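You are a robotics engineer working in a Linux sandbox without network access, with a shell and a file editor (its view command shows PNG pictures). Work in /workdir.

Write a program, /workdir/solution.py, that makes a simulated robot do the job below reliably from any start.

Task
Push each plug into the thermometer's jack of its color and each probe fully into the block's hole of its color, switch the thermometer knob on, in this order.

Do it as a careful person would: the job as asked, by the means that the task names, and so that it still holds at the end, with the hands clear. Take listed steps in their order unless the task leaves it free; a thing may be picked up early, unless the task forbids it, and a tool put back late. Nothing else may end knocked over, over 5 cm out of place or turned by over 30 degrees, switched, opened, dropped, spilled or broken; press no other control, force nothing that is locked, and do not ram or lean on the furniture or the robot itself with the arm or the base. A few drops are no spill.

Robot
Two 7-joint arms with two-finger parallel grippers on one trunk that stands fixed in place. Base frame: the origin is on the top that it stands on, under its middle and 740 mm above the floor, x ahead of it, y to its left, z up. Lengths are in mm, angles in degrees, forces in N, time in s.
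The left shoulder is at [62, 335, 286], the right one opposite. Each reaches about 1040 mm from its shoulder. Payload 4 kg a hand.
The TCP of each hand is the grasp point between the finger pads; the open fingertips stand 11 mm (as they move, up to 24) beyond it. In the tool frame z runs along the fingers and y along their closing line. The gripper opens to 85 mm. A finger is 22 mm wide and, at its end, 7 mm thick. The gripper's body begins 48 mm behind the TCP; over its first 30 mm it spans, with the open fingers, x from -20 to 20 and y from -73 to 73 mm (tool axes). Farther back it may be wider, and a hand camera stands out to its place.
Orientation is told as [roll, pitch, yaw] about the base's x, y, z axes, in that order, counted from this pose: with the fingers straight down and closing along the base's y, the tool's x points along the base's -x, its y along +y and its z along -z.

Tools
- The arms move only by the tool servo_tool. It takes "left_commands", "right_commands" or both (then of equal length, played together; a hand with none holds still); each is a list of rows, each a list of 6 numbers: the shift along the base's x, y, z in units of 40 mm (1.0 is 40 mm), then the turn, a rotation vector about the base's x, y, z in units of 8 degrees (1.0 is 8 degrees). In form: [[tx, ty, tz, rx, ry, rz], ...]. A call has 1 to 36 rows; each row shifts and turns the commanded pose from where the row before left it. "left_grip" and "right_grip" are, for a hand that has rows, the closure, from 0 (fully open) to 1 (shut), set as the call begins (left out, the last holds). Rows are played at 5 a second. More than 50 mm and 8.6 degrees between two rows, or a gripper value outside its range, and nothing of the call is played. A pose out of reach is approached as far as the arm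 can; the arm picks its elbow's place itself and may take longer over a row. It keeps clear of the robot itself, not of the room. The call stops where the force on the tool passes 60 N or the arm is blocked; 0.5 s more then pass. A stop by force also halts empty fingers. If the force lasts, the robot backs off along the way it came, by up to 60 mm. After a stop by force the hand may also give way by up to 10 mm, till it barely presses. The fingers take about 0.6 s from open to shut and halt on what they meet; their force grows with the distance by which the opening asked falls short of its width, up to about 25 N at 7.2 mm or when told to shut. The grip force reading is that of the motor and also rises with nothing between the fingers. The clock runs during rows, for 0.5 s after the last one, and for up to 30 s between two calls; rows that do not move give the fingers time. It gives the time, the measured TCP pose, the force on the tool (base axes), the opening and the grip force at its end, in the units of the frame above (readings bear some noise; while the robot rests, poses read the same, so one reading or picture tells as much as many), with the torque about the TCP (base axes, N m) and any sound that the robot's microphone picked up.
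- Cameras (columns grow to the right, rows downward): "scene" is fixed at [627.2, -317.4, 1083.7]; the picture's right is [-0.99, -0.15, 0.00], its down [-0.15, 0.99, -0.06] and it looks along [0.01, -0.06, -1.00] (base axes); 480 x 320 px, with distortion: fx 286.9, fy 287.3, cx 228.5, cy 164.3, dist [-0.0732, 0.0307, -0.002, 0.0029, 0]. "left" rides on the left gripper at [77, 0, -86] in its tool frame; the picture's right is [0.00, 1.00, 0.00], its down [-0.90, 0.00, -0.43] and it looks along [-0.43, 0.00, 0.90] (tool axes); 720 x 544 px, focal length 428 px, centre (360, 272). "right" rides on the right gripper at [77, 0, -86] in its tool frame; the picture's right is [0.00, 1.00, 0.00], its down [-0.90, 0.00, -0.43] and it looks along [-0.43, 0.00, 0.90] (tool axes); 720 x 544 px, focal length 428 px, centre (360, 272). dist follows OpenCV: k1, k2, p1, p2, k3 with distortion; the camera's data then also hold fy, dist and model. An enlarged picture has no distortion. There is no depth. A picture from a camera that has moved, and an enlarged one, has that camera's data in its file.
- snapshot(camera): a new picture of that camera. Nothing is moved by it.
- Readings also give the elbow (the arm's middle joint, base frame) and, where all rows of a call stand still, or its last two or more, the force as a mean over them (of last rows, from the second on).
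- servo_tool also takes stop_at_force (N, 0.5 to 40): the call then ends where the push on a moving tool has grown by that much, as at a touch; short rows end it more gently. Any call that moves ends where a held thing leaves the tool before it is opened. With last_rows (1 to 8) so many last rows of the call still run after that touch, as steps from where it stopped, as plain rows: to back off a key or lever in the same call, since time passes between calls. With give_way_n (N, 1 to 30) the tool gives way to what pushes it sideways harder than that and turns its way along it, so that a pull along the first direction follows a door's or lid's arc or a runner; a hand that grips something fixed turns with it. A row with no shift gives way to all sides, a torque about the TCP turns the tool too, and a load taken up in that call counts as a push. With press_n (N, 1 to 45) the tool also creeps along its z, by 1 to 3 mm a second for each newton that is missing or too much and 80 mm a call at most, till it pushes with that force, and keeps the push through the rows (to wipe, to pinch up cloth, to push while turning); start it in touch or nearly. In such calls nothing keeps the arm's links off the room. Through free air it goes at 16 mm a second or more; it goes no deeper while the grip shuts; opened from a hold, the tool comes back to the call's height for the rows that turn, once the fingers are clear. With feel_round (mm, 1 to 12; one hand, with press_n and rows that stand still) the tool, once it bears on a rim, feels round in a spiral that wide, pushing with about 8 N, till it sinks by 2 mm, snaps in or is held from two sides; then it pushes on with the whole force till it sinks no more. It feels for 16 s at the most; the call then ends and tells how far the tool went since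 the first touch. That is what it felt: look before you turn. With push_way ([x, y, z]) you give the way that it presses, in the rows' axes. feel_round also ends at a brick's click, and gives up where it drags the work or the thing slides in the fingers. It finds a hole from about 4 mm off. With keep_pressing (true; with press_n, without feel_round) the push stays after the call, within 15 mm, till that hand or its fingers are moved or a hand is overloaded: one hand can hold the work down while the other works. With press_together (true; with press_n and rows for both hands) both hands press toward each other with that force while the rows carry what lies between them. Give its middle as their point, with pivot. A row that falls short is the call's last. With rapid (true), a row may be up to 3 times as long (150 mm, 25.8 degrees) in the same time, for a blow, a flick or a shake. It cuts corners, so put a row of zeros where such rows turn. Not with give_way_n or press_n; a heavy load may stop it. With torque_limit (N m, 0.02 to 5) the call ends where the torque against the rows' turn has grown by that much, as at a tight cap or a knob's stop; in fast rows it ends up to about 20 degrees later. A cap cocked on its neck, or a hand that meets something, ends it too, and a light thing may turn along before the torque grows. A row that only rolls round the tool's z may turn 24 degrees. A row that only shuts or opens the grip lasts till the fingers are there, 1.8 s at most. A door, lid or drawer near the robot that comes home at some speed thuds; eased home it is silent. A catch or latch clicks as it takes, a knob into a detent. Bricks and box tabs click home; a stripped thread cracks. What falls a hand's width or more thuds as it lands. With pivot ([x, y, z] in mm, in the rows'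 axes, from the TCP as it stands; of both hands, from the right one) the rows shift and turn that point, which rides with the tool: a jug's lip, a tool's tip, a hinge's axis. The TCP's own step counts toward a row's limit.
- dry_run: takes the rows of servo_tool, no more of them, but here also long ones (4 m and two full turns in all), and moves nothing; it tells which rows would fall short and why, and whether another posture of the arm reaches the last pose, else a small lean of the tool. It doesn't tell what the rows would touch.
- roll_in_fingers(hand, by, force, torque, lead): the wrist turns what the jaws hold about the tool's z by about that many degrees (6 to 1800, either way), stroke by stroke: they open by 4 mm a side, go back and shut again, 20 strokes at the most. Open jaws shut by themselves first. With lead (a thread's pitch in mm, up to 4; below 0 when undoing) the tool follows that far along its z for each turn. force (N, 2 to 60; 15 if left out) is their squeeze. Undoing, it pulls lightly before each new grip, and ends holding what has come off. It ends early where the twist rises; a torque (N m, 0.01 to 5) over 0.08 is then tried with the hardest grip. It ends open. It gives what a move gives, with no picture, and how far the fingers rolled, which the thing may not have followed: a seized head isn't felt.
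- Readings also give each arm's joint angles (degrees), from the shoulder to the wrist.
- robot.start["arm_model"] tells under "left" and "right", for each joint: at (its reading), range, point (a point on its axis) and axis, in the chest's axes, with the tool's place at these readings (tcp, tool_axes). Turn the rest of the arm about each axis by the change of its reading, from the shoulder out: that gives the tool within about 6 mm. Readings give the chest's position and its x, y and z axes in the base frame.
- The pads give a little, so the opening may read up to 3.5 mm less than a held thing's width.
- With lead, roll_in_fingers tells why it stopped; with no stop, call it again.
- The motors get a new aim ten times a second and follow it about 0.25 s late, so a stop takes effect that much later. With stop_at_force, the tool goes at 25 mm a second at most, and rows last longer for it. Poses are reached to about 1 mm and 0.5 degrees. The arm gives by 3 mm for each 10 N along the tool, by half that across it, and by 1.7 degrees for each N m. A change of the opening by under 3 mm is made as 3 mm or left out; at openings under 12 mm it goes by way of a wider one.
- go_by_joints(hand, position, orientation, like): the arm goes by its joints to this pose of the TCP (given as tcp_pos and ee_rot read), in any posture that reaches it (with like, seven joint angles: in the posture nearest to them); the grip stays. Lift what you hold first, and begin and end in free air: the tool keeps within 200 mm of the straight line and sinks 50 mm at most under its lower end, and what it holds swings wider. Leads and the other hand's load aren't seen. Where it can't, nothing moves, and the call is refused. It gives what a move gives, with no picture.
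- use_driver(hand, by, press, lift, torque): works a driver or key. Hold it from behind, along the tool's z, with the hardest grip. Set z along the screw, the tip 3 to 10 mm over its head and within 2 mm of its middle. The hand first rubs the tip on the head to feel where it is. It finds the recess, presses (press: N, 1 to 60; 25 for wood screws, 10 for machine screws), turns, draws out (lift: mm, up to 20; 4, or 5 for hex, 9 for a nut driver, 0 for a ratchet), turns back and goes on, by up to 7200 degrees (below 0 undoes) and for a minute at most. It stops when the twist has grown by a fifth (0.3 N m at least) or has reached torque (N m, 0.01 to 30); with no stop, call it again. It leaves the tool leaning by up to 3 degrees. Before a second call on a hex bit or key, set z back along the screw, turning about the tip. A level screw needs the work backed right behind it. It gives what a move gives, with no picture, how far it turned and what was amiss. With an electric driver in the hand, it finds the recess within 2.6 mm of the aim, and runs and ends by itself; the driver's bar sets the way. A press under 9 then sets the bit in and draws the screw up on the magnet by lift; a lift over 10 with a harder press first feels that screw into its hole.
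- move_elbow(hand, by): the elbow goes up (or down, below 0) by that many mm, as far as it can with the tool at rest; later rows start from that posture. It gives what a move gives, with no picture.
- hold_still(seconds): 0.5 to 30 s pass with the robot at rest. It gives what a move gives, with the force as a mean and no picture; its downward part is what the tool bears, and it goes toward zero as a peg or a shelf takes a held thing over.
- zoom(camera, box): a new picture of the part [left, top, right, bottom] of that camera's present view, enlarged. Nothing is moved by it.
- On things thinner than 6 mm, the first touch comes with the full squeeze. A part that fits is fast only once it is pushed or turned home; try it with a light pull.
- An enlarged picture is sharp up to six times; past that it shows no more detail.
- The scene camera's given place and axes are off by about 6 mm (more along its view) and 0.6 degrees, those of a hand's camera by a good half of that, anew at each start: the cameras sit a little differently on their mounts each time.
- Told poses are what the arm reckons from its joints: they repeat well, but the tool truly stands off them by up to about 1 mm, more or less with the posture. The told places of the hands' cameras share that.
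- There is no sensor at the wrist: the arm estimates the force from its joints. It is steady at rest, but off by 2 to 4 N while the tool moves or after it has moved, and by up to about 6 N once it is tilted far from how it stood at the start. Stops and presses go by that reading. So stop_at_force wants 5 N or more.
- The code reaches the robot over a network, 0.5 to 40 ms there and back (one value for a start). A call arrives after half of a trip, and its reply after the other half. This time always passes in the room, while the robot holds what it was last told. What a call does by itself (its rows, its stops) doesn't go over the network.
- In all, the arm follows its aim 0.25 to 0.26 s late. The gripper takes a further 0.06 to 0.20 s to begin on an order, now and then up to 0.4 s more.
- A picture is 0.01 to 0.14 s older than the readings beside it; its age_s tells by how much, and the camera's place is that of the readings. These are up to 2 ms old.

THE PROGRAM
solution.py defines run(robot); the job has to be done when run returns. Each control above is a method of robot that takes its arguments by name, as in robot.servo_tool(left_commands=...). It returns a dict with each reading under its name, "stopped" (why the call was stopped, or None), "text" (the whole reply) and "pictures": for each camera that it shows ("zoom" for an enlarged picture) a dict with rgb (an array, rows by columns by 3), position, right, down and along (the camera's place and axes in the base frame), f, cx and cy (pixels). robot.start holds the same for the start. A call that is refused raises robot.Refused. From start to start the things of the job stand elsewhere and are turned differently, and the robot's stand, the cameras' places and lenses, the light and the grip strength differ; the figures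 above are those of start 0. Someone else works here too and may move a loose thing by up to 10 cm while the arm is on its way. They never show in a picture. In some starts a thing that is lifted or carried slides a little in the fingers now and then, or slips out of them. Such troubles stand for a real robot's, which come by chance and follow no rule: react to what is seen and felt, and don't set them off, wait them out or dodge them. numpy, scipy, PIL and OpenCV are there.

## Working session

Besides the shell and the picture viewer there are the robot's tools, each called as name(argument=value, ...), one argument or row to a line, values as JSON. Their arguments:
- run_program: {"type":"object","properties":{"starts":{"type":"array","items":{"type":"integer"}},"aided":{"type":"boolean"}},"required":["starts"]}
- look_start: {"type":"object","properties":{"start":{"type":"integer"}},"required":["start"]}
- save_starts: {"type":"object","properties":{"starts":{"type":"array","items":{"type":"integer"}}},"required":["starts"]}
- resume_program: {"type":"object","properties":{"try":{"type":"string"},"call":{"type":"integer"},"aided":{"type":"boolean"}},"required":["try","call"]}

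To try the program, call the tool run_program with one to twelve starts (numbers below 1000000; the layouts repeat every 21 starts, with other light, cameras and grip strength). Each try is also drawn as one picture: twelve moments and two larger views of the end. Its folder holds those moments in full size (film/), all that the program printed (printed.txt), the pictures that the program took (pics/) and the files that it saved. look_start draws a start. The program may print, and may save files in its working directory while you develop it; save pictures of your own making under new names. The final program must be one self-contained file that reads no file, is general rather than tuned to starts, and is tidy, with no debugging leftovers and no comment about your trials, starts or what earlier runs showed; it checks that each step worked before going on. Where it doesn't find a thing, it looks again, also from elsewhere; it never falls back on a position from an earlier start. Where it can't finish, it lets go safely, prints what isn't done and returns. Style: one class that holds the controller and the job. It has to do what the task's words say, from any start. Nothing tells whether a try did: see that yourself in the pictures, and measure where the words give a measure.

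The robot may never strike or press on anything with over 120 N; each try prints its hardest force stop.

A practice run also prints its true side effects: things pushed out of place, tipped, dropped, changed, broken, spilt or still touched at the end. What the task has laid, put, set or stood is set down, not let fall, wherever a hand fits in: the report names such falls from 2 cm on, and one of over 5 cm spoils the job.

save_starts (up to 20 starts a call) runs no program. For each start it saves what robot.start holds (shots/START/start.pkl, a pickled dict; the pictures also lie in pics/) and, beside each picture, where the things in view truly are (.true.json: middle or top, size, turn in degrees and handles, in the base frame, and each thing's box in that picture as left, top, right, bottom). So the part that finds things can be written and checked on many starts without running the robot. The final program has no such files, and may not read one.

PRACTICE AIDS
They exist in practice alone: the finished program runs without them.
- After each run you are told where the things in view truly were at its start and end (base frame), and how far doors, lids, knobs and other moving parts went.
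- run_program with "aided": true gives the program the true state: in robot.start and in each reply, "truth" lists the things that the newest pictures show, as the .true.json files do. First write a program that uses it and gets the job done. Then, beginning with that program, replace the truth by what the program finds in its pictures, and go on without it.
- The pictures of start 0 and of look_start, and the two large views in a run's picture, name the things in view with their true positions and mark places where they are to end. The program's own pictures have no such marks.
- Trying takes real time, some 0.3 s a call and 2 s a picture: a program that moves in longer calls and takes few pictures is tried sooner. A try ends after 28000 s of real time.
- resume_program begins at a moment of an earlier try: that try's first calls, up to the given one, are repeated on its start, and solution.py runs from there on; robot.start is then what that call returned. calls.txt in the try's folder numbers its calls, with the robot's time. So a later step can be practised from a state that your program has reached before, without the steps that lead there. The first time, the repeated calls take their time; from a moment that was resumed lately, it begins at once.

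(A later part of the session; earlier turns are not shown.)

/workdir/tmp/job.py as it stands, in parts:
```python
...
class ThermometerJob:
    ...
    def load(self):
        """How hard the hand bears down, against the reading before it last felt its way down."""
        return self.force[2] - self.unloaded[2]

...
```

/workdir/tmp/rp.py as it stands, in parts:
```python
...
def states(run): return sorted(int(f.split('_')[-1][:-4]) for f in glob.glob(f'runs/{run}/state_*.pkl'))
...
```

run_program(
  starts=[100,121,89,86,103,93,99,101,87,96,98,104],
  aided=true,
)

```text
start 100: the program ran to its end; ended at 1434 s after 695 calls; force stops 0; side effects: none; picture: runs/040_start100/film.png
truly, at the start (base frame, mm): red lead middle [964.0, -443.0, 4.0]; red plug middle [877.0, -521.0, 7.0], turned -42.0 degrees; red probe middle [822.0, -516.0, 7.0], turned -42.0 degrees; yellow lead middle [838.0, -503.0, 3.0]; yellow plug middle [743.0, -587.0, 6.0], turned -58.0 degrees; yellow probe middle [692.0, -569.0, 7.0], turned -58.0 degrees; green lead middle [488.0, -107.0, 2.0]; green plug middle [435.0, -222.0, 6.0], turned -34.0 degrees; green probe middle [380.0, -226.0, 7.0], turned -34.0 degrees; blue lead middle [891.0, -475.0, 3.0]; blue plug middle [885.0, -601.0, 6.0], turned -15.0 degrees; blue probe middle [835.0, -625.0, 7.0], turned -13.0 degrees; purple lead middle [556.0, -210.0, 2.0]; purple plug middle [480.0, -311.0, 6.0], turned -47.0 degrees; purple probe middle [425.0, -303.0, 7.0], turned -47.0 degrees; thermometer knob middle [667.0, -441.0, 43.0], turned to 0.0 degrees (shut 0.0, open 90.0)
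truly, at the end (base frame, mm): red lead middle [914.0, -474.0, 4.0]; red plug middle [843.0, -561.0, 6.0], turned 133.0 degrees; red probe middle [788.0, -566.0, 10.0], turned 106.0 degrees; yellow lead middle [694.0, -413.0, 51.0]; yellow plug middle [618.0, -323.0, 46.0], turned -44.0 degrees; yellow probe middle [694.0, -578.0, 7.0], turned -45.0 degrees; green lead middle [576.0, -268.0, 61.0]; green plug middle [648.0, -352.0, 46.0], turned -42.0 degrees; green probe middle [378.0, -201.0, 7.0], turned 78.0 degrees; blue lead middle [829.0, -468.0, 2.0]; blue plug middle [886.0, -577.0, 6.0], turned 39.0 degrees; blue probe middle [833.0, -629.0, 7.0], turned 15.0 degrees; purple lead middle [618.0, -301.0, 58.0]; purple plug middle [708.0, -411.0, 46.0], turned -72.0 degrees; purple probe middle [421.0, -295.0, 7.0], turned -64.0 degrees; thermometer knob middle [667.0, -444.0, 43.0], turned to 0.0 degrees (shut 0.0, open 90.0)
truly, parts that move: thermometer knob turns from 0 (shut) to 90 (open) degrees: 0 at the start, 0 to 0 on the way, 0 at the end
Setback in install red plug - the fingers did not close on it alone
Setback in install red plug - it is not to be seen
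Setback in install red plug - it is not to be seen
Setback in install red plug - it is not to be seen
Setback in install red plug - it is not to be seen
Setback in install red plug - it is not to be seen
Giving up: not every plug could be seated.
Not done: the red plug is not fully in; the blue plug is not fully in; the red probe is not fully in; the yellow probe is not fully in; the green probe is not fully in; the blue probe is not fully in; the purple probe is not fully in; the knob is not on.
real 1507 s

start 121: the program ran to its end; ended at 2497 s after 1250 calls; force stops 1, the hardest at 69 N; side effects: none; picture: runs/040_start121/film.png
truly, at the start (base frame, mm): red lead middle [964.0, -443.0, 4.0]; red plug middle [877.0, -521.0, 7.0], turned -42.0 degrees; red probe middle [822.0, -516.0, 7.0], turned -42.0 degrees; yellow lead middle [838.0, -503.0, 3.0]; yellow plug middle [743.0, -587.0, 6.0], turned -58.0 degrees; yellow probe middle [692.0, -569.0, 7.0], turned -58.0 degrees; green lead middle [488.0, -107.0, 2.0]; green plug middle [435.0, -222.0, 6.0], turned -34.0 degrees; green probe middle [380.0, -226.0, 7.0], turned -34.0 degrees; blue lead middle [891.0, -475.0, 3.0]; blue plug middle [885.0, -601.0, 6.0], turned -15.0 degrees; blue probe middle [835.0, -625.0, 7.0], turned -13.0 degrees; purple lead middle [556.0, -210.0, 2.0]; purple plug middle [480.0, -311.0, 6.0], turned -47.0 degrees; purple probe middle [425.0, -303.0, 7.0], turned -47.0 degrees; thermometer knob middle [667.0, -441.0, 43.0], turned to 0.0 degrees (shut 0.0, open 90.0)
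truly, at the end (base frame, mm): red lead middle [641.0, -295.0, 101.0]; red plug middle [585.0, -292.0, 46.0], turned -42.0 degrees; red probe middle [634.0, -219.0, 70.0], turned 172.0 degrees; yellow lead middle [496.0, -411.0, 0.0]; yellow plug middle [615.0, -321.0, 46.0], turned -12.0 degrees; yellow probe middle [435.0, -451.0, -214.0], turned 99.0 degrees; green lead middle [640.0, -278.0, 84.0]; green plug middle [646.0, -350.0, 46.0], turned -38.0 degrees; green probe middle [700.0, -271.0, 70.0], turned 116.0 degrees; blue lead middle [765.0, -353.0, 87.0]; blue plug middle [676.0, -379.0, 46.0], turned 121.0 degrees; blue probe middle [734.0, -297.0, 70.0], turned -177.0 degrees; purple lead middle [700.0, -325.0, 100.0]; purple plug middle [706.0, -408.0, 46.0], turned -82.0 degrees; purple probe middle [767.0, -323.0, 71.0], turned 78.0 degrees; thermometer knob middle [666.0, -441.0, 43.0], turned to 0.0 degrees (shut 0.0, open 90.0)
truly, parts that move: thermometer knob turns from 0 (shut) to 90 (open) degrees: 0 at the start, 0 to 0 on the way, 0 at the end
Setback in park yellow probe - it is not to be seen
Setback in park yellow probe - it is not to be seen
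Setback in install yellow probe - it is not to be seen
Setback in install yellow probe - it is not to be seen
Setback in install yellow probe - it is not to be seen
Setback in install yellow probe - it is not to be seen
Setback in install yellow probe - it is not to be seen
Setback in install yellow probe - it is not to be seen
Giving up: not every probe could be seated.
Not done: the yellow probe is not fully in; the knob is not on.
real 2348 s

start 89: the program ran to its end; ended at 1404 s after 805 calls; force stops 0; side effects: none; picture: runs/040_start89/film.png
truly, at the start (base frame, mm): red lead middle [870.0, -482.0, 3.0]; red plug middle [799.0, -586.0, 6.0], turned -44.0 degrees; red probe middle [743.0, -581.0, 7.0], turned -44.0 degrees; yellow lead middle [819.0, -419.0, 2.0]; yellow plug middle [751.0, -526.0, 6.0], turned -41.0 degrees; yellow probe middle [697.0, -524.0, 7.0], turned -41.0 degrees; green lead middle [551.0, -45.0, 2.0]; green plug middle [509.0, -164.0, 6.0], turned -29.0 degrees; green probe middle [454.0, -173.0, 7.0], turned -29.0 degrees; blue lead middle [943.0, -489.0, 3.0]; blue plug middle [934.0, -615.0, 6.0], turned -12.0 degrees; blue probe middle [883.0, -639.0, 7.0], turned -17.0 degrees; purple lead middle [641.0, -117.0, 2.0]; purple plug middle [575.0, -218.0, 6.0], turned -43.0 degrees; purple probe middle [521.0, -213.0, 7.0], turned -43.0 degrees; thermometer knob middle [656.0, -459.0, 43.0], turned to 0.0 degrees (shut 0.0, open 90.0)
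truly, at the end (base frame, mm): red lead middle [603.0, -221.0, 84.0]; red plug middle [574.0, -309.0, 46.0], turned -47.0 degrees; red probe middle [656.0, -230.0, 70.0], turned 142.0 degrees; yellow lead middle [616.0, -241.0, 84.0]; yellow plug middle [604.0, -338.0, 46.0], turned -55.0 degrees; yellow probe middle [685.0, -259.0, 70.0], turned 90.0 degrees; green lead middle [652.0, -280.0, 89.0]; green plug middle [634.0, -367.0, 46.0], turned -36.0 degrees; green probe middle [715.0, -289.0, 70.0], turned -82.0 degrees; blue lead middle [733.0, -350.0, 104.0]; blue plug middle [664.0, -396.0, 46.0], turned -26.0 degrees; blue probe middle [745.0, -319.0, 70.0], turned -129.0 degrees; purple lead middle [709.0, -348.0, 89.0]; purple plug middle [695.0, -425.0, 46.0], turned -68.0 degrees; purple probe middle [774.0, -349.0, 70.0], turned -65.0 degrees; thermometer knob middle [654.0, -459.0, 43.0], turned to 90.0 degrees (shut 0.0, open 90.0)
truly, parts that move: thermometer knob turns from 0 (shut) to 90 (open) degrees: 0 at the start, 0 to 90 on the way, 90 at the end
All plugs and probes are in, and the knob is on.
real 1501 s

start 86: the program ran to its end; ended at 1567 s after 875 calls; force stops 0; side effects: none; picture: runs/040_start86/film.png
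truly, at the start (base frame, mm): red lead middle [869.0, -426.0, 3.0]; red plug middle [835.0, -551.0, 6.0], turned -27.0 degrees; red probe middle [782.0, -558.0, 7.0], turned -31.0 degrees; yellow lead middle [825.0, -437.0, 3.0]; yellow plug middle [739.0, -530.0, 6.0], turned -42.0 degrees; yellow probe middle [686.0, -516.0, 7.0], turned -49.0 degrees; green lead middle [530.0, -63.0, 2.0]; green plug middle [483.0, -181.0, 6.0], turned -31.0 degrees; green probe middle [429.0, -188.0, 7.0], turned -31.0 degrees; blue lead middle [944.0, -547.0, 2.0]; blue plug middle [881.0, -656.0, 6.0], turned -40.0 degrees; blue probe middle [825.0, -654.0, 7.0], turned -40.0 degrees; purple lead middle [561.0, -220.0, 2.0]; purple plug middle [474.0, -316.0, 6.0], turned -63.0 degrees; purple probe middle [425.0, -294.0, 7.0], turned -63.0 degrees; thermometer knob middle [663.0, -445.0, 43.0], turned to 0.0 degrees (shut 0.0, open 90.0)
truly, at the end (base frame, mm): red lead middle [641.0, -242.0, 112.0]; red plug middle [591.0, -293.0, 46.0], turned -62.0 degrees; red probe middle [640.0, -218.0, 70.0], turned -178.0 degrees; yellow lead middle [636.0, -321.0, 72.0]; yellow plug middle [621.0, -323.0, 46.0], turned -71.0 degrees; yellow probe middle [668.0, -250.0, 70.0], turned 155.0 degrees; green lead middle [635.0, -286.0, 81.0]; green plug middle [651.0, -352.0, 46.0], turned -48.0 degrees; green probe middle [695.0, -282.0, 70.0], turned -93.0 degrees; blue lead middle [766.0, -331.0, 84.0]; blue plug middle [681.0, -381.0, 46.0], turned -111.0 degrees; blue probe middle [722.0, -314.0, 70.0], turned -130.0 degrees; purple lead middle [717.0, -374.0, 77.0]; purple plug middle [711.0, -411.0, 46.0], turned 168.0 degrees; purple probe middle [750.0, -346.0, 70.0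], turned 29.0 degrees; thermometer knob middle [670.0, -444.0, 43.0], turned to 90.0 degrees (shut 0.0, open 90.0)
truly, parts that move: thermometer knob turns from 0 (shut) to 90 (open) degrees: 0 at the start, 0 to 90 on the way, 90 at the end
Setback in install purple plug - it did not stay in its socket
All plugs and probes are in, and the knob is on.
real 1707 s

start 103: the program ran to its end; ended at 1368 s after 782 calls; force stops 0; side effects: none; picture: runs/040_start103/film.png
truly, at the start (base frame, mm): red lead middle [884.0, -483.0, 2.0]; red plug middle [814.0, -588.0, 6.0], turned -46.0 degrees; red probe middle [758.0, -581.0, 7.0], turned -46.0 degrees; yellow lead middle [797.0, -418.0, 2.0]; yellow plug middle [750.0, -530.0, 6.0], turned -21.0 degrees; yellow probe middle [699.0, -547.0, 7.0], turned -21.0 degrees; green lead middle [593.0, -69.0, 3.0]; green plug middle [522.0, -155.0, 6.0], turned -26.0 degrees; green probe middle [464.0, -160.0, 7.0], turned -32.0 degrees; blue lead middle [921.0, -533.0, 2.0]; blue plug middle [865.0, -646.0, 6.0], turned -36.0 degrees; blue probe middle [810.0, -649.0, 7.0], turned -36.0 degrees; purple lead middle [548.0, -132.0, 2.0]; purple plug middle [510.0, -253.0, 6.0], turned -27.0 degrees; purple probe middle [456.0, -263.0, 7.0], turned -27.0 degrees; thermometer knob middle [636.0, -467.0, 43.0], turned to 0.0 degrees (shut 0.0, open 90.0)
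truly, at the end (base frame, mm): red lead middle [609.0, -329.0, 102.0]; red plug middle [594.0, -303.0, 46.0], turned -66.0 degrees; red probe middle [646.0, -251.0, 70.0], turned -123.0 degrees; yellow lead middle [626.0, -337.0, 101.0]; yellow plug middle [616.0, -338.0, 46.0], turned -128.0 degrees; yellow probe middle [676.0, -280.0, 70.0], turned -78.0 degrees; green lead middle [725.0, -324.0, 96.0]; green plug middle [639.0, -374.0, 46.0], turned -55.0 degrees; green probe middle [706.0, -309.0, 70.0], turned 84.0 degrees; blue lead middle [750.0, -343.0, 92.0]; blue plug middle [661.0, -409.0, 46.0], turned -68.0 degrees; blue probe middle [737.0, -339.0, 70.0], turned -111.0 degrees; purple lead middle [689.0, -388.0, 82.0]; purple plug middle [683.0, -445.0, 46.0], turned 164.0 degrees; purple probe middle [767.0, -368.0, 70.0], turned 139.0 degrees; thermometer knob middle [636.0, -468.0, 43.0], turned to 90.0 degrees (shut 0.0, open 90.0)
truly, parts that move: thermometer knob turns from 0 (shut) to 90 (open) degrees: 0 at the start, 0 to 90 on the way, 90 at the end
All plugs and probes are in, and the knob is on.
real 1508 s

start 93: the program ran to its end; ended at 1353 s after 770 calls; force stops 0; side effects: none; picture: runs/040_start93/film.png
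truly, at the start (base frame, mm): red lead middle [946.0, -433.0, 3.0]; red plug middle [865.0, -526.0, 6.0], turned -47.0 degrees; red probe middle [810.0, -517.0, 7.0], turned -47.0 degrees; yellow lead middle [784.0, -444.0, 2.0]; yellow plug middle [717.0, -547.0, 6.0], turned -34.0 degrees; yellow probe middle [663.0, -551.0, 7.0], turned -34.0 degrees; green lead middle [484.0, -100.0, 2.0]; green plug middle [433.0, -216.0, 6.0], turned -33.0 degrees; green probe middle [378.0, -220.0, 7.0], turned -33.0 degrees; blue lead middle [916.0, -499.0, 2.0]; blue plug middle [914.0, -625.0, 6.0], turned -11.0 degrees; blue probe middle [865.0, -651.0, 7.0], turned -11.0 degrees; purple lead middle [538.0, -193.0, 2.0]; purple plug middle [477.0, -304.0, 6.0], turned -38.0 degrees; purple probe middle [423.0, -305.0, 7.0], turned -38.0 degrees; thermometer knob middle [663.0, -442.0, 43.0], turned to 0.0 degrees (shut 0.0, open 90.0)
truly, at the end (base frame, mm): red lead middle [642.0, -304.0, 112.0]; red plug middle [576.0, -296.0, 46.0], turned -51.0 degrees; red probe middle [650.0, -223.0, 70.0], turned 100.0 degrees; yellow lead middle [590.0, -273.0, 67.0]; yellow plug middle [607.0, -324.0, 46.0], turned -68.0 degrees; yellow probe middle [679.0, -254.0, 70.0], turned 179.0 degrees; green lead middle [647.0, -283.0, 88.0]; green plug middle [638.0, -352.0, 46.0], turned -39.0 degrees; green probe middle [708.0, -285.0, 72.0], turned 144.0 degrees; blue lead middle [703.0, -378.0, 86.0]; blue plug middle [669.0, -381.0, 46.0], turned 16.0 degrees; blue probe middle [736.0, -316.0, 70.0], turned 3.0 degrees; purple lead middle [690.0, -332.0, 100.0]; purple plug middle [701.0, -409.0, 46.0], turned -47.0 degrees; purple probe middle [765.0, -346.0, 71.0],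 turned -19.0 degrees; thermometer knob middle [661.0, -443.0, 43.0], turned to 90.0 degrees (shut 0.0, open 90.0)
truly, parts that move: thermometer knob turns from 0 (shut) to 90 (open) degrees: 0 at the start, 0 to 90 on the way, 90 at the end
Setback in install red probe - the fingers did not close on it alone
All plugs and probes are in, and the knob is on.
real 1506 s

start 99: the program ran to its end; ended at 1932 s after 978 calls; force stops 0; side effects: none; picture: runs/040_start99/film.png
truly, at the start (base frame, mm): red lead middle [933.0, -429.0, 3.0]; red plug middle [870.0, -540.0, 6.0], turned -39.0 degrees; red probe middle [816.0, -539.0, 7.0], turned -41.0 degrees; yellow lead middle [866.0, -421.0, 3.0]; yellow plug middle [782.0, -514.0, 6.0], turned -41.0 degrees; yellow probe middle [728.0, -503.0, 7.0], turned -53.0 degrees; green lead middle [467.0, -90.0, 2.0]; green plug middle [444.0, -215.0, 6.0], turned -20.0 degrees; green probe middle [392.0, -232.0, 7.0], turned -20.0 degrees; blue lead middle [969.0, -522.0, 2.0]; blue plug middle [918.0, -638.0, 6.0], turned -34.0 degrees; blue probe middle [863.0, -642.0, 7.0], turned -34.0 degrees; purple lead middle [581.0, -147.0, 2.0]; purple plug middle [522.0, -259.0, 6.0], turned -37.0 degrees; purple probe middle [467.0, -260.0, 7.0], turned -37.0 degrees; thermometer knob middle [658.0, -453.0, 43.0], turned to 0.0 degrees (shut 0.0, open 90.0)
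truly, at the end (base frame, mm): red lead middle [633.0, -283.0, 105.0]; red plug middle [559.0, -309.0, 46.0], turned -8.0 degrees; red probe middle [660.0, -242.0, 70.0], turned -71.0 degrees; yellow lead middle [598.0, -317.0, 92.0]; yellow plug middle [592.0, -335.0, 46.0], turned -52.0 degrees; yellow probe middle [685.0, -275.0, 70.0], turned 99.0 degrees; green lead middle [653.0, -291.0, 89.0]; green plug middle [625.0, -361.0, 46.0], turned -35.0 degrees; green probe middle [711.0, -308.0, 73.0], turned 105.0 degrees; blue lead middle [751.0, -402.0, 92.0]; blue plug middle [658.0, -387.0, 46.0], turned 22.0 degrees; blue probe middle [737.0, -341.0, 70.0], turned -155.0 degrees; purple lead middle [686.0, -350.0, 81.0]; purple plug middle [691.0, -414.0, 46.0], turned -43.0 degrees; purple probe middle [762.0, -374.0, 71.0], turned 65.0 degrees; thermometer knob middle [654.0, -450.0, 43.0], turned to 90.0 degrees (shut 0.0, open 90.0)
truly, parts that move: thermometer knob turns from 0 (shut) to 90 (open) degrees: 0 at the start, 0 to 90 on the way, 90 at the end
All plugs and probes are in, and the knob is on.
real 2349 s

start 101: the program ran to its end; ended at 2026 s after 1102 calls; force stops 0; side effects: none; picture: runs/040_start101/film.png
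truly, at the start (base frame, mm): red lead middle [913.0, -429.0, 2.0]; red plug middle [853.0, -541.0, 6.0], turned -38.0 degrees; red probe middle [797.0, -540.0, 7.0], turned -38.0 degrees; yellow lead middle [823.0, -376.0, 2.0]; yellow plug middle [773.0, -493.0, 6.0], turned -33.0 degrees; yellow probe middle [718.0, -498.0, 7.0], turned -33.0 degrees; green lead middle [592.0, -64.0, 2.0]; green plug middle [519.0, -162.0, 6.0], turned -60.0 degrees; green probe middle [469.0, -142.0, 7.0], turned -60.0 degrees; blue lead middle [939.0, -499.0, 2.0]; blue plug middle [907.0, -621.0, 6.0], turned -24.0 degrees; blue probe middle [853.0, -634.0, 7.0], turned -24.0 degrees; purple lead middle [535.0, -186.0, 3.0]; purple plug middle [469.0, -285.0, 6.0], turned -30.0 degrees; purple probe middle [415.0, -293.0, 7.0], turned -30.0 degrees; thermometer knob middle [663.0, -443.0, 43.0], turned to 0.0 degrees (shut 0.0, open 90.0)
truly, at the end (base frame, mm): red lead middle [575.0, -233.0, 81.0]; red plug middle [595.0, -288.0, 46.0], turned -44.0 degrees; red probe middle [657.0, -216.0, 70.0], turned 170.0 degrees; yellow lead middle [651.0, -298.0, 99.0]; yellow plug middle [622.0, -320.0, 46.0], turned -69.0 degrees; yellow probe middle [683.0, -250.0, 72.0], turned -2.0 degrees; green lead middle [649.0, -283.0, 92.0]; green plug middle [650.0, -351.0, 46.0], turned -57.0 degrees; green probe middle [708.0, -283.0, 70.0], turned 47.0 degrees; blue lead middle [756.0, -320.0, 83.0]; blue plug middle [677.0, -383.0, 46.0], turned -64.0 degrees; blue probe middle [734.0, -316.0, 70.0], turned -133.0 degrees; purple lead middle [685.0, -356.0, 77.0]; purple plug middle [705.0, -415.0, 46.0], turned 162.0 degrees; purple probe middle [759.0, -350.0, 71.0], turned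 -78.0 degrees; thermometer knob middle [662.0, -445.0, 43.0], turned to 0.0 degrees (shut 0.0, open 90.0)
truly, parts that move: thermometer knob turns from 0 (shut) to 90 (open) degrees: 0 at the start, 0 to 0 on the way, 0 at the end
Setback in install green probe - it did not stay in its socket
Setback in install green probe - it no longer lies where it was seen
Setback in install green probe - it no longer lies where it was seen
Setback in install green probe - there is no way to grip it
Setback in install green probe - there is no way to grip it
Setback in install green probe - there is no way to grip it
Giving up: not every probe could be seated.
Not done: the green probe is not fully in; the knob is not on.
real 2054 s

start 87: the program ran to its end; ended at 1396 s after 779 calls; force stops 0; side effects: none; picture: runs/040_start87/film.png
truly, at the start (base frame, mm): red lead middle [879.0, -479.0, 2.0]; red plug middle [804.0, -581.0, 6.0], turned -46.0 degrees; red probe middle [749.0, -573.0, 7.0], turned -46.0 degrees; yellow lead middle [870.0, -369.0, 2.0]; yellow plug middle [816.0, -483.0, 6.0], turned -35.0 degrees; yellow probe middle [762.0, -487.0, 7.0], turned -35.0 degrees; green lead middle [524.0, -114.0, 2.0]; green plug middle [445.0, -213.0, 6.0], turned -48.0 degrees; green probe middle [391.0, -204.0, 7.0], turned -48.0 degrees; blue lead middle [1026.0, -483.0, 4.0]; blue plug middle [966.0, -586.0, 6.0], turned -72.0 degrees; blue probe middle [920.0, -556.0, 7.0], turned -72.0 degrees; purple lead middle [577.0, -154.0, 2.0]; purple plug middle [512.0, -262.0, 6.0], turned -41.0 degrees; purple probe middle [457.0, -260.0, 7.0], turned -41.0 degrees; thermometer knob middle [641.0, -459.0, 43.0], turned to 0.0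 degrees (shut 0.0, open 90.0)
truly, at the end (base frame, mm): red lead middle [694.0, -225.0, 46.0]; red plug middle [599.0, -268.0, 46.0], turned -51.0 degrees; yellow lead middle [548.0, -213.0, 90.0]; yellow plug middle [621.0, -303.0, 46.0], turned -78.0 degrees; yellow probe middle [597.0, -183.0, 70.0], turned 141.0 degrees; green lead middle [634.0, -266.0, 75.0]; green plug middle [644.0, -339.0, 46.0], turned -61.0 degrees; green probe middle [628.0, -212.0, 71.0], turned -9.0 degrees; blue lead middle [625.0, -272.0, 99.0]; blue plug middle [667.0, -374.0, 46.0], turned -100.0 degrees; blue probe middle [658.0, -241.0, 70.0], turned 43.0 degrees; purple lead middle [656.0, -297.0, 133.0]; purple plug middle [690.0, -409.0, 46.0], turned -62.0 degrees; purple probe middle [689.0, -269.0, 75.0], turned -37.0 degrees; thermometer knob middle [643.0, -432.0, 43.0], turned to 0.0 degrees (shut 0.0, open 90.0); meat thermometer middle [620.0, -354.0, 17.0], turned -57.0 degrees
truly, parts that move: thermometer knob turns from 0 (shut) to 90 (open) degrees: 0 at the start, 0 to 0 on the way, 0 at the end
Setback in install red probe - the hand cannot come to its socket
Setback in install red probe - there is no way to grip it
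Setback in install red probe - there is no way to grip it
Setback in install red probe - there is no way to grip it
Setback in install red probe - there is no way to grip it
Setback in install red probe - there is no way to grip it
Giving up: not every probe could be seated.
Not done: the red probe is not fully in; the knob is not on.
real 1610 s

start 96: the program ran to its end; ended at 1347 s after 762 calls; force stops 0; side effects: none; picture: runs/040_start96/film.png
truly, at the start (base frame, mm): red lead middle [871.0, -473.0, 2.0]; red plug middle [806.0, -582.0, 6.0], turned -41.0 degrees; red probe middle [750.0, -579.0, 7.0], turned -41.0 degrees; yellow lead middle [812.0, -416.0, 2.0]; yellow plug middle [744.0, -523.0, 6.0], turned -41.0 degrees; yellow probe middle [690.0, -520.0, 7.0], turned -41.0 degrees; green lead middle [528.0, -69.0, 2.0]; green plug middle [464.0, -178.0, 6.0], turned -40.0 degrees; green probe middle [409.0, -176.0, 7.0], turned -40.0 degrees; blue lead middle [1015.0, -497.0, 2.0]; blue plug middle [950.0, -603.0, 6.0], turned -72.0 degrees; blue probe middle [904.0, -572.0, 7.0], turned -72.0 degrees; purple lead middle [566.0, -141.0, 2.0]; purple plug middle [507.0, -253.0, 6.0], turned -37.0 degrees; purple probe middle [453.0, -254.0, 7.0], turned -37.0 degrees; thermometer knob middle [649.0, -449.0, 43.0], turned to 0.0 degrees (shut 0.0, open 90.0)
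truly, at the end (base frame, mm): red lead middle [652.0, -288.0, 100.0]; red plug middle [592.0, -288.0, 46.0], turned -80.0 degrees; red probe middle [671.0, -237.0, 70.0], turned 46.0 degrees; yellow lead middle [719.0, -328.0, 103.0]; yellow plug middle [617.0, -322.0, 46.0], turned -43.0 degrees; yellow probe middle [700.0, -267.0, 70.0], turned -57.0 degrees; green lead middle [666.0, -288.0, 96.0]; green plug middle [642.0, -356.0, 46.0], turned -49.0 degrees; green probe middle [729.0, -297.0, 73.0], turned 150.0 degrees; blue lead middle [756.0, -315.0, 89.0]; blue plug middle [667.0, -389.0, 46.0], turned -76.0 degrees; blue probe middle [758.0, -328.0, 70.0], turned -51.0 degrees; purple lead middle [704.0, -344.0, 97.0]; purple plug middle [692.0, -423.0, 46.0], turned -61.0 degrees; purple probe middle [787.0, -358.0, 70.0], turned -36.0 degrees; thermometer knob middle [647.0, -449.0, 43.0], turned to 89.6 degrees (shut 0.0, open 90.0)
truly, parts that move: thermometer knob turns from 0 (shut) to 90 (open) degrees: 0 at the start, 0 to 89.6 on the way, 89.6 at the end
All plugs and probes are in, and the knob is on.
real 1502 s

start 98: the program ran to its end; ended at 1287 s after 732 calls; force stops 0; side effects: none; picture: runs/040_start98/film.png
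truly, at the start (base frame, mm): red lead middle [937.0, -425.0, 2.0]; red plug middle [874.0, -534.0, 6.0], turned -41.0 degrees; red probe middle [819.0, -531.0, 7.0], turned -41.0 degrees; yellow lead middle [816.0, -499.0, 2.0]; yellow plug middle [734.0, -599.0, 6.0], turned -69.0 degrees; yellow probe middle [686.0, -571.0, 7.0], turned -69.0 degrees; green lead middle [556.0, -89.0, 2.0]; green plug middle [482.0, -191.0, 6.0], turned -46.0 degrees; green probe middle [427.0, -184.0, 7.0], turned -46.0 degrees; blue lead middle [932.0, -526.0, 2.0]; blue plug middle [858.0, -628.0, 6.0], turned -46.0 degrees; blue probe middle [803.0, -621.0, 7.0], turned -46.0 degrees; purple lead middle [634.0, -128.0, 2.0]; purple plug middle [567.0, -236.0, 6.0], turned -45.0 degrees; purple probe middle [513.0, -230.0, 7.0], turned -45.0 degrees; thermometer knob middle [651.0, -460.0, 43.0], turned to 0.0 degrees (shut 0.0, open 90.0)
truly, at the end (base frame, mm): red lead middle [685.0, -323.0, 123.0]; red plug middle [586.0, -302.0, 46.0], turned -66.0 degrees; red probe middle [660.0, -239.0, 70.0], turned -74.0 degrees; yellow lead middle [640.0, -236.0, 81.0]; yellow plug middle [612.0, -335.0, 46.0], turned -69.0 degrees; yellow probe middle [687.0, -272.0, 70.0], turned 147.0 degrees; green lead middle [711.0, -285.0, 85.0]; green plug middle [639.0, -367.0, 46.0], turned -47.0 degrees; green probe middle [714.0, -304.0, 70.0], turned -96.0 degrees; blue lead middle [769.0, -404.0, 97.0]; blue plug middle [666.0, -400.0, 46.0], turned -66.0 degrees; blue probe middle [741.0, -336.0, 70.0], turned -77.0 degrees; purple lead middle [703.0, -356.0, 103.0]; purple plug middle [692.0, -432.0, 46.0], turned -57.0 degrees; purple probe middle [768.0, -368.0, 70.0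], turned -40.0 degrees; thermometer knob middle [648.0, -461.0, 43.0], turned to 90.0 degrees (shut 0.0, open 90.0)
truly, parts that move: thermometer knob turns from 0 (shut) to 90 (open) degrees: 0 at the start, 0 to 90 on the way, 90 at the end
All plugs and probes are in, and the knob is on.
real 1310 s

start 104: the program ran to its end; ended at 1371 s after 764 calls; force stops 0; side effects: none; picture: runs/040_start104/film.png
truly, at the start (base frame, mm): red lead middle [874.0, -494.0, 2.0]; red plug middle [797.0, -593.0, 6.0], turned -48.0 degrees; red probe middle [742.0, -584.0, 7.0], turned -48.0 degrees; yellow lead middle [840.0, -342.0, 2.0]; yellow plug middle [814.0, -466.0, 6.0], turned -21.0 degrees; yellow probe middle [762.0, -482.0, 7.0], turned -21.0 degrees; green lead middle [494.0, -97.0, 2.0]; green plug middle [440.0, -211.0, 6.0], turned -35.0 degrees; green probe middle [385.0, -215.0, 7.0], turned -35.0 degrees; blue lead middle [941.0, -606.0, 2.0]; blue plug middle [850.0, -693.0, 6.0], turned -56.0 degrees; blue probe middle [797.0, -676.0, 7.0], turned -56.0 degrees; purple lead middle [555.0, -149.0, 2.0]; purple plug middle [511.0, -268.0, 6.0], turned -30.0 degrees; purple probe middle [457.0, -276.0, 7.0], turned -30.0 degrees; thermometer knob middle [658.0, -456.0, 43.0], turned to 0.0 degrees (shut 0.0, open 90.0)
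truly, at the end (base frame, mm): red lead middle [587.0, -261.0, 93.0]; red plug middle [514.0, -282.0, 46.0], turned -57.0 degrees; red probe middle [651.0, -233.0, 70.0], turned -78.0 degrees; yellow lead middle [608.0, -247.0, 87.0]; yellow plug middle [548.0, -307.0, 46.0], turned -63.0 degrees; yellow probe middle [678.0, -265.0, 70.0], turned 174.0 degrees; green lead middle [649.0, -297.0, 73.0]; green plug middle [581.0, -332.0, 46.0], turned -37.0 degrees; green probe middle [706.0, -297.0, 70.0], turned -90.0 degrees; blue lead middle [633.0, -290.0, 101.0]; blue plug middle [615.0, -357.0, 46.0], turned -46.0 degrees; blue probe middle [733.0, -328.0, 70.0], turned -128.0 degrees; purple lead middle [690.0, -332.0, 88.0]; purple plug middle [649.0, -382.0, 46.0], turned -38.0 degrees; purple probe middle [761.0, -360.0, 70.0], turned -135.0 degrees; thermometer knob middle [613.0, -420.0, 43.0], turned to 90.0 degrees (shut 0.0, open 90.0)
truly, parts that move: thermometer knob turns from 0 (shut) to 90 (open) degrees: 0 at the start, 0 to 90 on the way, 90 at the end
Setback in install red probe - it slipped from the fingers
All plugs and probes are in, and the knob is on.
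real 1739 s
```

```bash
cd /workdir; export PYTHONPATH=$PYTHONPATH:tmp; cp -r src tmp/src_046; cat > tmp/t100.py <<'E'
# true height of seated probes over time
from rp import *
for run in sys.argv[1:]:
    prev={}; o=[]
    for n in states(run):
        s=pickle.load(open(f'runs/{run}/state_{n:03d}.pkl','rb'))
        for c,k in s['seated']:
            t=s['truth'].get(f'{c} {k}')
            if t:
                z=t['centre'][2]
                if prev.get((c,k),46 if k=='plug' else 70)!=z: o.append(f'{n}:{c[0]}{k[:2]}={z:g}')
                prev[c,k]=z
    print(run,*o)
E
python3 tmp/t100.py 040_start{93,99,96,101,87,104,89,86,103,98,121}; for r in 93 99 96 101 87; do python3 tmp/ev2.py 040_start$r | grep -a "probe" | grep -av "park" | cut -c1-420; echo; done
```

```text
040_start93 516:ppr=71 582:gpr=71 662:gpr=72
040_start99 548:ppr=71 687:gpr=71 698:gpr=73 739:rpr=73 827:rpr=88 857:rpr=104 934:rpr=70
040_start96 653:gpr=73
040_start101 165:ppl=47 176:ppl=46 563:ppr=71 625:gpr=78 775:gpr=75 775:rpr=75 775:bpr=75 775:ypr=75 775:ppr=76 778:gpr=70 778:rpr=70 778:bpr=70 778:ypr=70 778:ppr=71 876:ypr=71 925:ypr=72
040_start87 527:ppr=71 589:gpr=71 682:gpr=90 682:bpr=95 682:ypr=84 682:ppr=101 684:gpr=99 684:bpr=108 684:ypr=89 684:ppr=120 686:gpr=89 686:bpr=95 686:ypr=83 686:ppr=104 689:gpr=95 689:bpr=103 689:ypr=85 689:ppr=115 692:gpr=71 692:bpr=70 692:ypr=70 692:ppr=73 707:ppr=75
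040_start104 504:ppr=72 510:ppr=73 543:ppr=72 555:ppr=70
040_start89 545:ppr=73 562:ppr=70 674:ypr=72 698:ypr=70
040_start86 74:ppl=53 80:ppl=59 85:ppl=44 138:ppl=46 224:gpl=47 237:gpl=46
040_start103 556:ppr=74 573:ppr=70
040_start98 442:gpr=73 460:gpr=70
040_start121 681:ppr=71 949:rpr=73 955:rpr=74 972:rpr=70
406 green probe 422 seat arch-1 pt=-0.2,-0.4 snap out=-1 felt=0.5 
454 purple probe 471 seat arch-1 pt=0.3,-0.5 snap out=1.5 felt=0.3 
502 blue probe 505 turn(purple,80) 529 seat arch-1 pt=-0.,-0. snap out=-1 out=0 felt=0.4 
568 yellow probe 571 turn(green,80) 597 seat arch-1 pt=0.2,-1. snap out=-1 out=-0.5 felt=0.2 
637 red probe 640 turn(green,80) 651 turn(green,80) 662 turn(yellow,80) 685 !! pick the fingers did not close on it alone 
685 red probe 702 seat arch-1 pt=0.3,-0.8 snap out=-0.5 out=0.5 felt=0.3 741 check_row out=-1 out=-1 out=1 out=-1.5 out=2.5 748 check_row out=-1.5 out=-2 out=-2 out=0.5 out=1 752 switch

417 green probe 433 seat arch-1 pt=0.1,0.6 snap out=0.5 felt=0.6 
467 purple probe 487 lay(692,48,10) 500 seat arch-1 pt=0.6,-0.7 snap out=1 felt=0.2 
534 blue probe 537 turn(purple,80) 562 seat arch1 pt=-0.9,-0.5 snap out=-1.5 felt=0.3 
598 yellow probe 601 turn(green,80) 627 seat arch1 pt=0.2,-1.5 snap out=-1.5 out=1 felt=0.3 
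672 red probe 676 turn(green,80) 687 turn(green,80) 712 seat arch1 pt=-0.4,-1.6 snap out=4.5 out=2.5 felt=3.0 out=2.5 out=2.5 felt=3.0 out=3 out=3 felt=3.1 out=3 out=4 810 draw_out out=19 out=17.5 840 draw_out out=34.5 out=33 870 draw_out pop 882 seat arch1 894 brush 908 brush pt=0.3,-0.5 snap out=0 out=-1 felt=0.3 949 check_row out=-1.5 out=0 out=2 out=-1.5 out=1 956 check_row out=-1 out=0.5 out=-0.5 out=1.5 out=1 9

406 green probe 419 seat arch-1 pt=0.1,-0.2 snap out=-1 felt=0.0 
454 purple probe 471 seat arch-1 pt=0.1,-0.6 snap out=0 felt=0.1 
504 blue probe 507 turn(purple,80) 531 seat arch1 pt=-0.6,-0.1 snap out=0 felt=-0.1 
564 yellow probe 567 turn(green,80) 591 seat arch1 pt=-0.5,-0.7 snap out=-0.5 out=-1.5 felt=-0.1 
638 red probe 642 turn(green,80) 653 turn(green,80) 682 lay(427,134,22) 695 seat arch1 pt=-0.7,-1.3 snap out=1 out=-0.5 felt=-0.4 738 check_row out=-1 out=-1.5 out=3 out=-1.5 out=0.5 742 check_row out=-1 out=-1 out=0 out=-2 out=0 745 switch

440 green probe 453 seat arch-1 pt=0.2,0.1 snap out=0.5 out=0 felt=0.3 
495 purple probe 515 seat arch-1 pt=0.5,-0.5 snap out=0.5 felt=0.5 
549 blue probe 552 turn(purple,80) 576 seat arch1 pt=0.6,-0. snap out=-1 felt=0.1 
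610 yellow probe 613 turn(green,80) 641 seat arch1 pt=-0.1,-0.1 snap out=1 out=-0.5 felt=0.2 
688 red probe 706 seat arch-1 pt=-0.2,-0.1 snap out=1 out=0 felt=-0.1 750 check_row out=-1 out=0.5 out=7 out=-2 out=1.5 
754 green probe out=8.5 out=8.5 felt=0.5 out=None 778 !! push_on_end it did not stay in its socket 
778 green probe 781 turn(yellow,-80) 793 turn(yellow,-80) 853 examine 862 !! hover it no longer lies where it was seen 
862 green probe 865 turn(yellow,-80) 876 turn(yellow,-80) 902 examine 911 !! hover it no longer lies where it was seen 
911 green probe 914 turn(yellow,-80) 925 turn(yellow,-80) 987 examine 993 examine 997 tow 997 !! tow there is no way to grip it 
997 green probe 1029 examine 1036 examine 1040 tow 1040 !! tow there is no way to grip it 
1040 green probe 1088 examine 1095 examine 1099 tow 1099 !! tow there is no way to grip it 1099 !! check_row not every probe could be seated

404 green probe 422 seat arch-1 pt=0.2,0.1 snap out=0 out=0 felt=0.1 
460 purple probe 476 seat arch-1 pt=0.2,0.1 snap out=0.5 felt=0.3 
513 blue probe 516 turn(purple,80) 540 seat arch-1 pt=-0.3,-0.3 snap out=0 felt=0.4 
575 yellow probe 578 turn(green,80) 602 seat arch-1 pt=0.8,0.1 snap out=1 out=-1 felt=0.1 
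646 red probe 664 examine 679 seat arch-1 700 !! seat the hand cannot come to its socket 700 !! lay_down there is no free spot to lay it down 
703 red probe 724 examine 728 tow 728 !! tow there is no way to grip it 
728 red probe 736 examine 740 tow 740 !! tow there is no way to grip it 
740 red probe 748 examine 752 tow 752 !! tow there is no way to grip it 
752 red probe 760 examine 764 tow 764 !! tow there is no way to grip it 
764 red probe 772 examine 776 tow 776 !! tow there is no way to grip it
```

```bash
cd /workdir; wc -l src/*.py; cat src/a_head.py src/a2_init.py src/b_geom.py
```

```text
    21 src/a2_init.py
    52 src/a_head.py
    58 src/b_geom.py
   439 src/c_see.py
   353 src/d_move.py
   857 src/e_job.py
    15 src/x_film.py
    19 src/x_lift.py
     9 src/x_one.py
     5 src/x_order.py
    12 src/x_plugs.py
    69 src/z_dev.py
  1909 total
"""Plugs five leads into a thermometer, stands their probes in a block and switches it on.

The right arm does the work and finds everything with its hand camera. A plug or probe (a
"part") is gripped from above with the hand leaning toward its cord, so that it can be stood
upright with the hand clear of the work. A part that lies out of reach for that grip is first
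fetched and laid down in front of the thermometer. Lengths are in mm and angles in degrees.
"""
from collections import Counter
from contextlib import suppress
from itertools import product
from types import SimpleNamespace as Record

import cv2
import numpy as np
from scipy.optimize import least_squares
from scipy.spatial.transform import Rotation

UP = np.array([0.0, 0.0, 1.0])


class ThermometerJob:
    # Each colour's hue, its tolerance and its vividness, in log-chroma.
    COLOURS = {"red": (8, 26, 0.62), "yellow": (265, 32, 0.42), "green": (200, 36, 0.50),
               "blue": (132, 28, 0.40), "purple": (70, 32, 0.50)}
    # Blurred against wood, these colours pass through grey and lose so many pixels at an edge.
    THINNING = {"blue": 0.7}
    # The parts: radius and half length of the body, length of the pin or needle, the depth down to
    # which that is loose in its socket, and the height of the rear end over the rack when the
    # part is home, as seen and as felt.
    PARTS = {"plug": Record(radius=6.0, half=14.0, pin=14.0, loose=3.0, height=28.5, felt=27.3),
             "probe": Record(radius=7.0, half=20.0, pin=70.0, loose=22.0, height=39.2, felt=39.2)}
    # Length of the cone in which a needle ends.
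    POINT = 5.0
    # Thermometer and block: height, and reach in front of and behind the row of sockets.
    RACKS = {"plug": Record(top=34.0, front=84.0, back=20.0),
             "probe": Record(top=80.0, front=30.0, back=30.0)}
    RACK_HALF, SOCKET_STEP, DISC_RADIUS = 115.0, 42.0, 14.0
    KNOB_PLACE, KNOB_TOP = (78.0, -52.0), 53.0
    TABLE_DEPTH = 425.0
    # How far apart a lead's ends may be with its cord slack, and how high the parts are carried.
    SLACK_REACH, CARRY_HEIGHT = 255.0, {"plug": 110.0, "probe": 190.0}
    # How far a lead hangs down from its held probe.
    HANGING = 415.0
    # How far a row lowers a tip that feels its way; a probe tilts in the pads if it lands hard.
    FEELING_STEP = {"plug": 3.0, "probe": 1.2}
    # The hand camera, the middle of the pads and the fingertips' lower corner, in the tool frame.
    CAMERA, PADS, CORNER = np.array([[77.0, 0.0, -86.0], [0.0, 0.0, 14.0], [-11.0, 0.0, 24.0]])
    # The tool's axes where its orientation reads zero.
    DOWNWARD = np.diag([-1.0, 1.0, -1.0])
    # A part that sticks in its socket is rocked through these tilts: away from the hand, and sideways.
    ROCKING = ((1.5, 0), (4, 0), (7, 0), (2, 2.5), (2, -2.5), (-2, 0), (-5, 0), (1.5, 0))

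    class Setback(Exception):
        """A step did not work out and has to be tried afresh."""

    def __init__(self, robot):
        self.robot = robot
        model = robot.start["arm_model"]["right"]
        joints = np.array(model["point"] + [model["tcp"]]) + robot.start["chest position"]
        self.shoulder = np.array([*joints[0, :2], joints[1, 2]])
        self.upper, self.fore, self.hand = np.linalg.norm(np.diff(joints[1::2], axis=0), axis=1)
        self.links = list(zip(joints, np.array(model["axis"]), model["at"]))
        self.mount, self.offsets = np.zeros(6), np.zeros(7)
        self.table, self.span, self.overview = None, None, []
        self.held, self.held_width, self.upward = None, 0.0, None
        self.unloaded, self.snapped = np.zeros(3), False
        self.racks, self.loose, self.sources, self.missed = {}, {}, {}, []
        # A part counts as seated once it stands in its socket, and as home once felt to be fully in.
        self.seated, self.home, self.from_right = set(), set(), set()
        self.slants, self.pulls, self.regripped, self.switched_on = {}, Counter(), set(), False
        self.troubles = self.Setback, robot.Refused, ValueError
        self.read(robot.start)

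    # ------------------------------------------------------------------ geometry

    @staticmethod
    def unit(vector):
        return vector / np.linalg.norm(vector, axis=-1, keepdims=True)

    @staticmethod
    def heading(angle):
        angle = np.radians(angle)
        return np.stack([np.cos(angle), np.sin(angle), np.zeros_like(angle)], -1)

    @staticmethod
    def bearing(vector):
        return float(np.degrees(np.arctan2(vector[1], vector[0])))

    @staticmethod
    def wrap(angle):
        return (angle + 180) % 360 - 180

    @staticmethod
    def turn(axis, angle):
        return Rotation.from_rotvec(np.radians(angle) * np.asarray(axis, float)).as_matrix()

    @staticmethod
    def angle_between(a, b):
        return float(np.degrees(np.arctan2(np.linalg.norm(np.cross(a, b)), a @ b)))

    @staticmethod
    def leaning(axis, side, lean):
        """Tool axes for a hand on `side` of a rod, leaning toward `axis`, its camera's side."""
        cos, sin = np.cos(np.radians(lean)), np.sin(np.radians(lean))
        x, z = axis * cos - side * sin, -side * cos - axis * sin
        return np.stack([x, np.cross(z, x), z], 1)

    def joint_axes(self, angles):
        """A point on each of the arm's joint axes, and their directions, at these joint angles."""
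        turned, shift, points, ways = np.eye(3), np.zeros(3), [], []
        for (point, axis, zero), angle in zip(self.links, angles):
            points.append(turned @ point + shift)
            ways.append(turned @ axis)
            step = self.turn(ways[-1], angle - zero)
            turned, shift = step @ turned, step @ (shift - points[-1]) + points[-1]
        return np.array(points), np.array(ways)

    @staticmethod
    def corrected(pose, hinges, offsets):
        """Where a told pose on the hand truly is, if the joints read off by small angles."""
        spins = np.radians(offsets)[:, None] * hinges[1]
        return (pose[0] + np.cross(spins, pose[0] - hinges[0]).sum(0),
                Rotation.from_rotvec(spins.sum(0)).as_matrix() @ pose[1])

    def on_rack(self, rack, along, behind=0.0):
        """A point of a rack's top, measured from the middle of its row of sockets."""
        return rack.centre + along * self.heading(rack.yaw) + behind * self.heading(rack.yaw + 90)

    def socket(self, rack, colour):
        return self.on_rack(rack, (rack.order.index(colour) - 2) * self.SOCKET_STEP)
```

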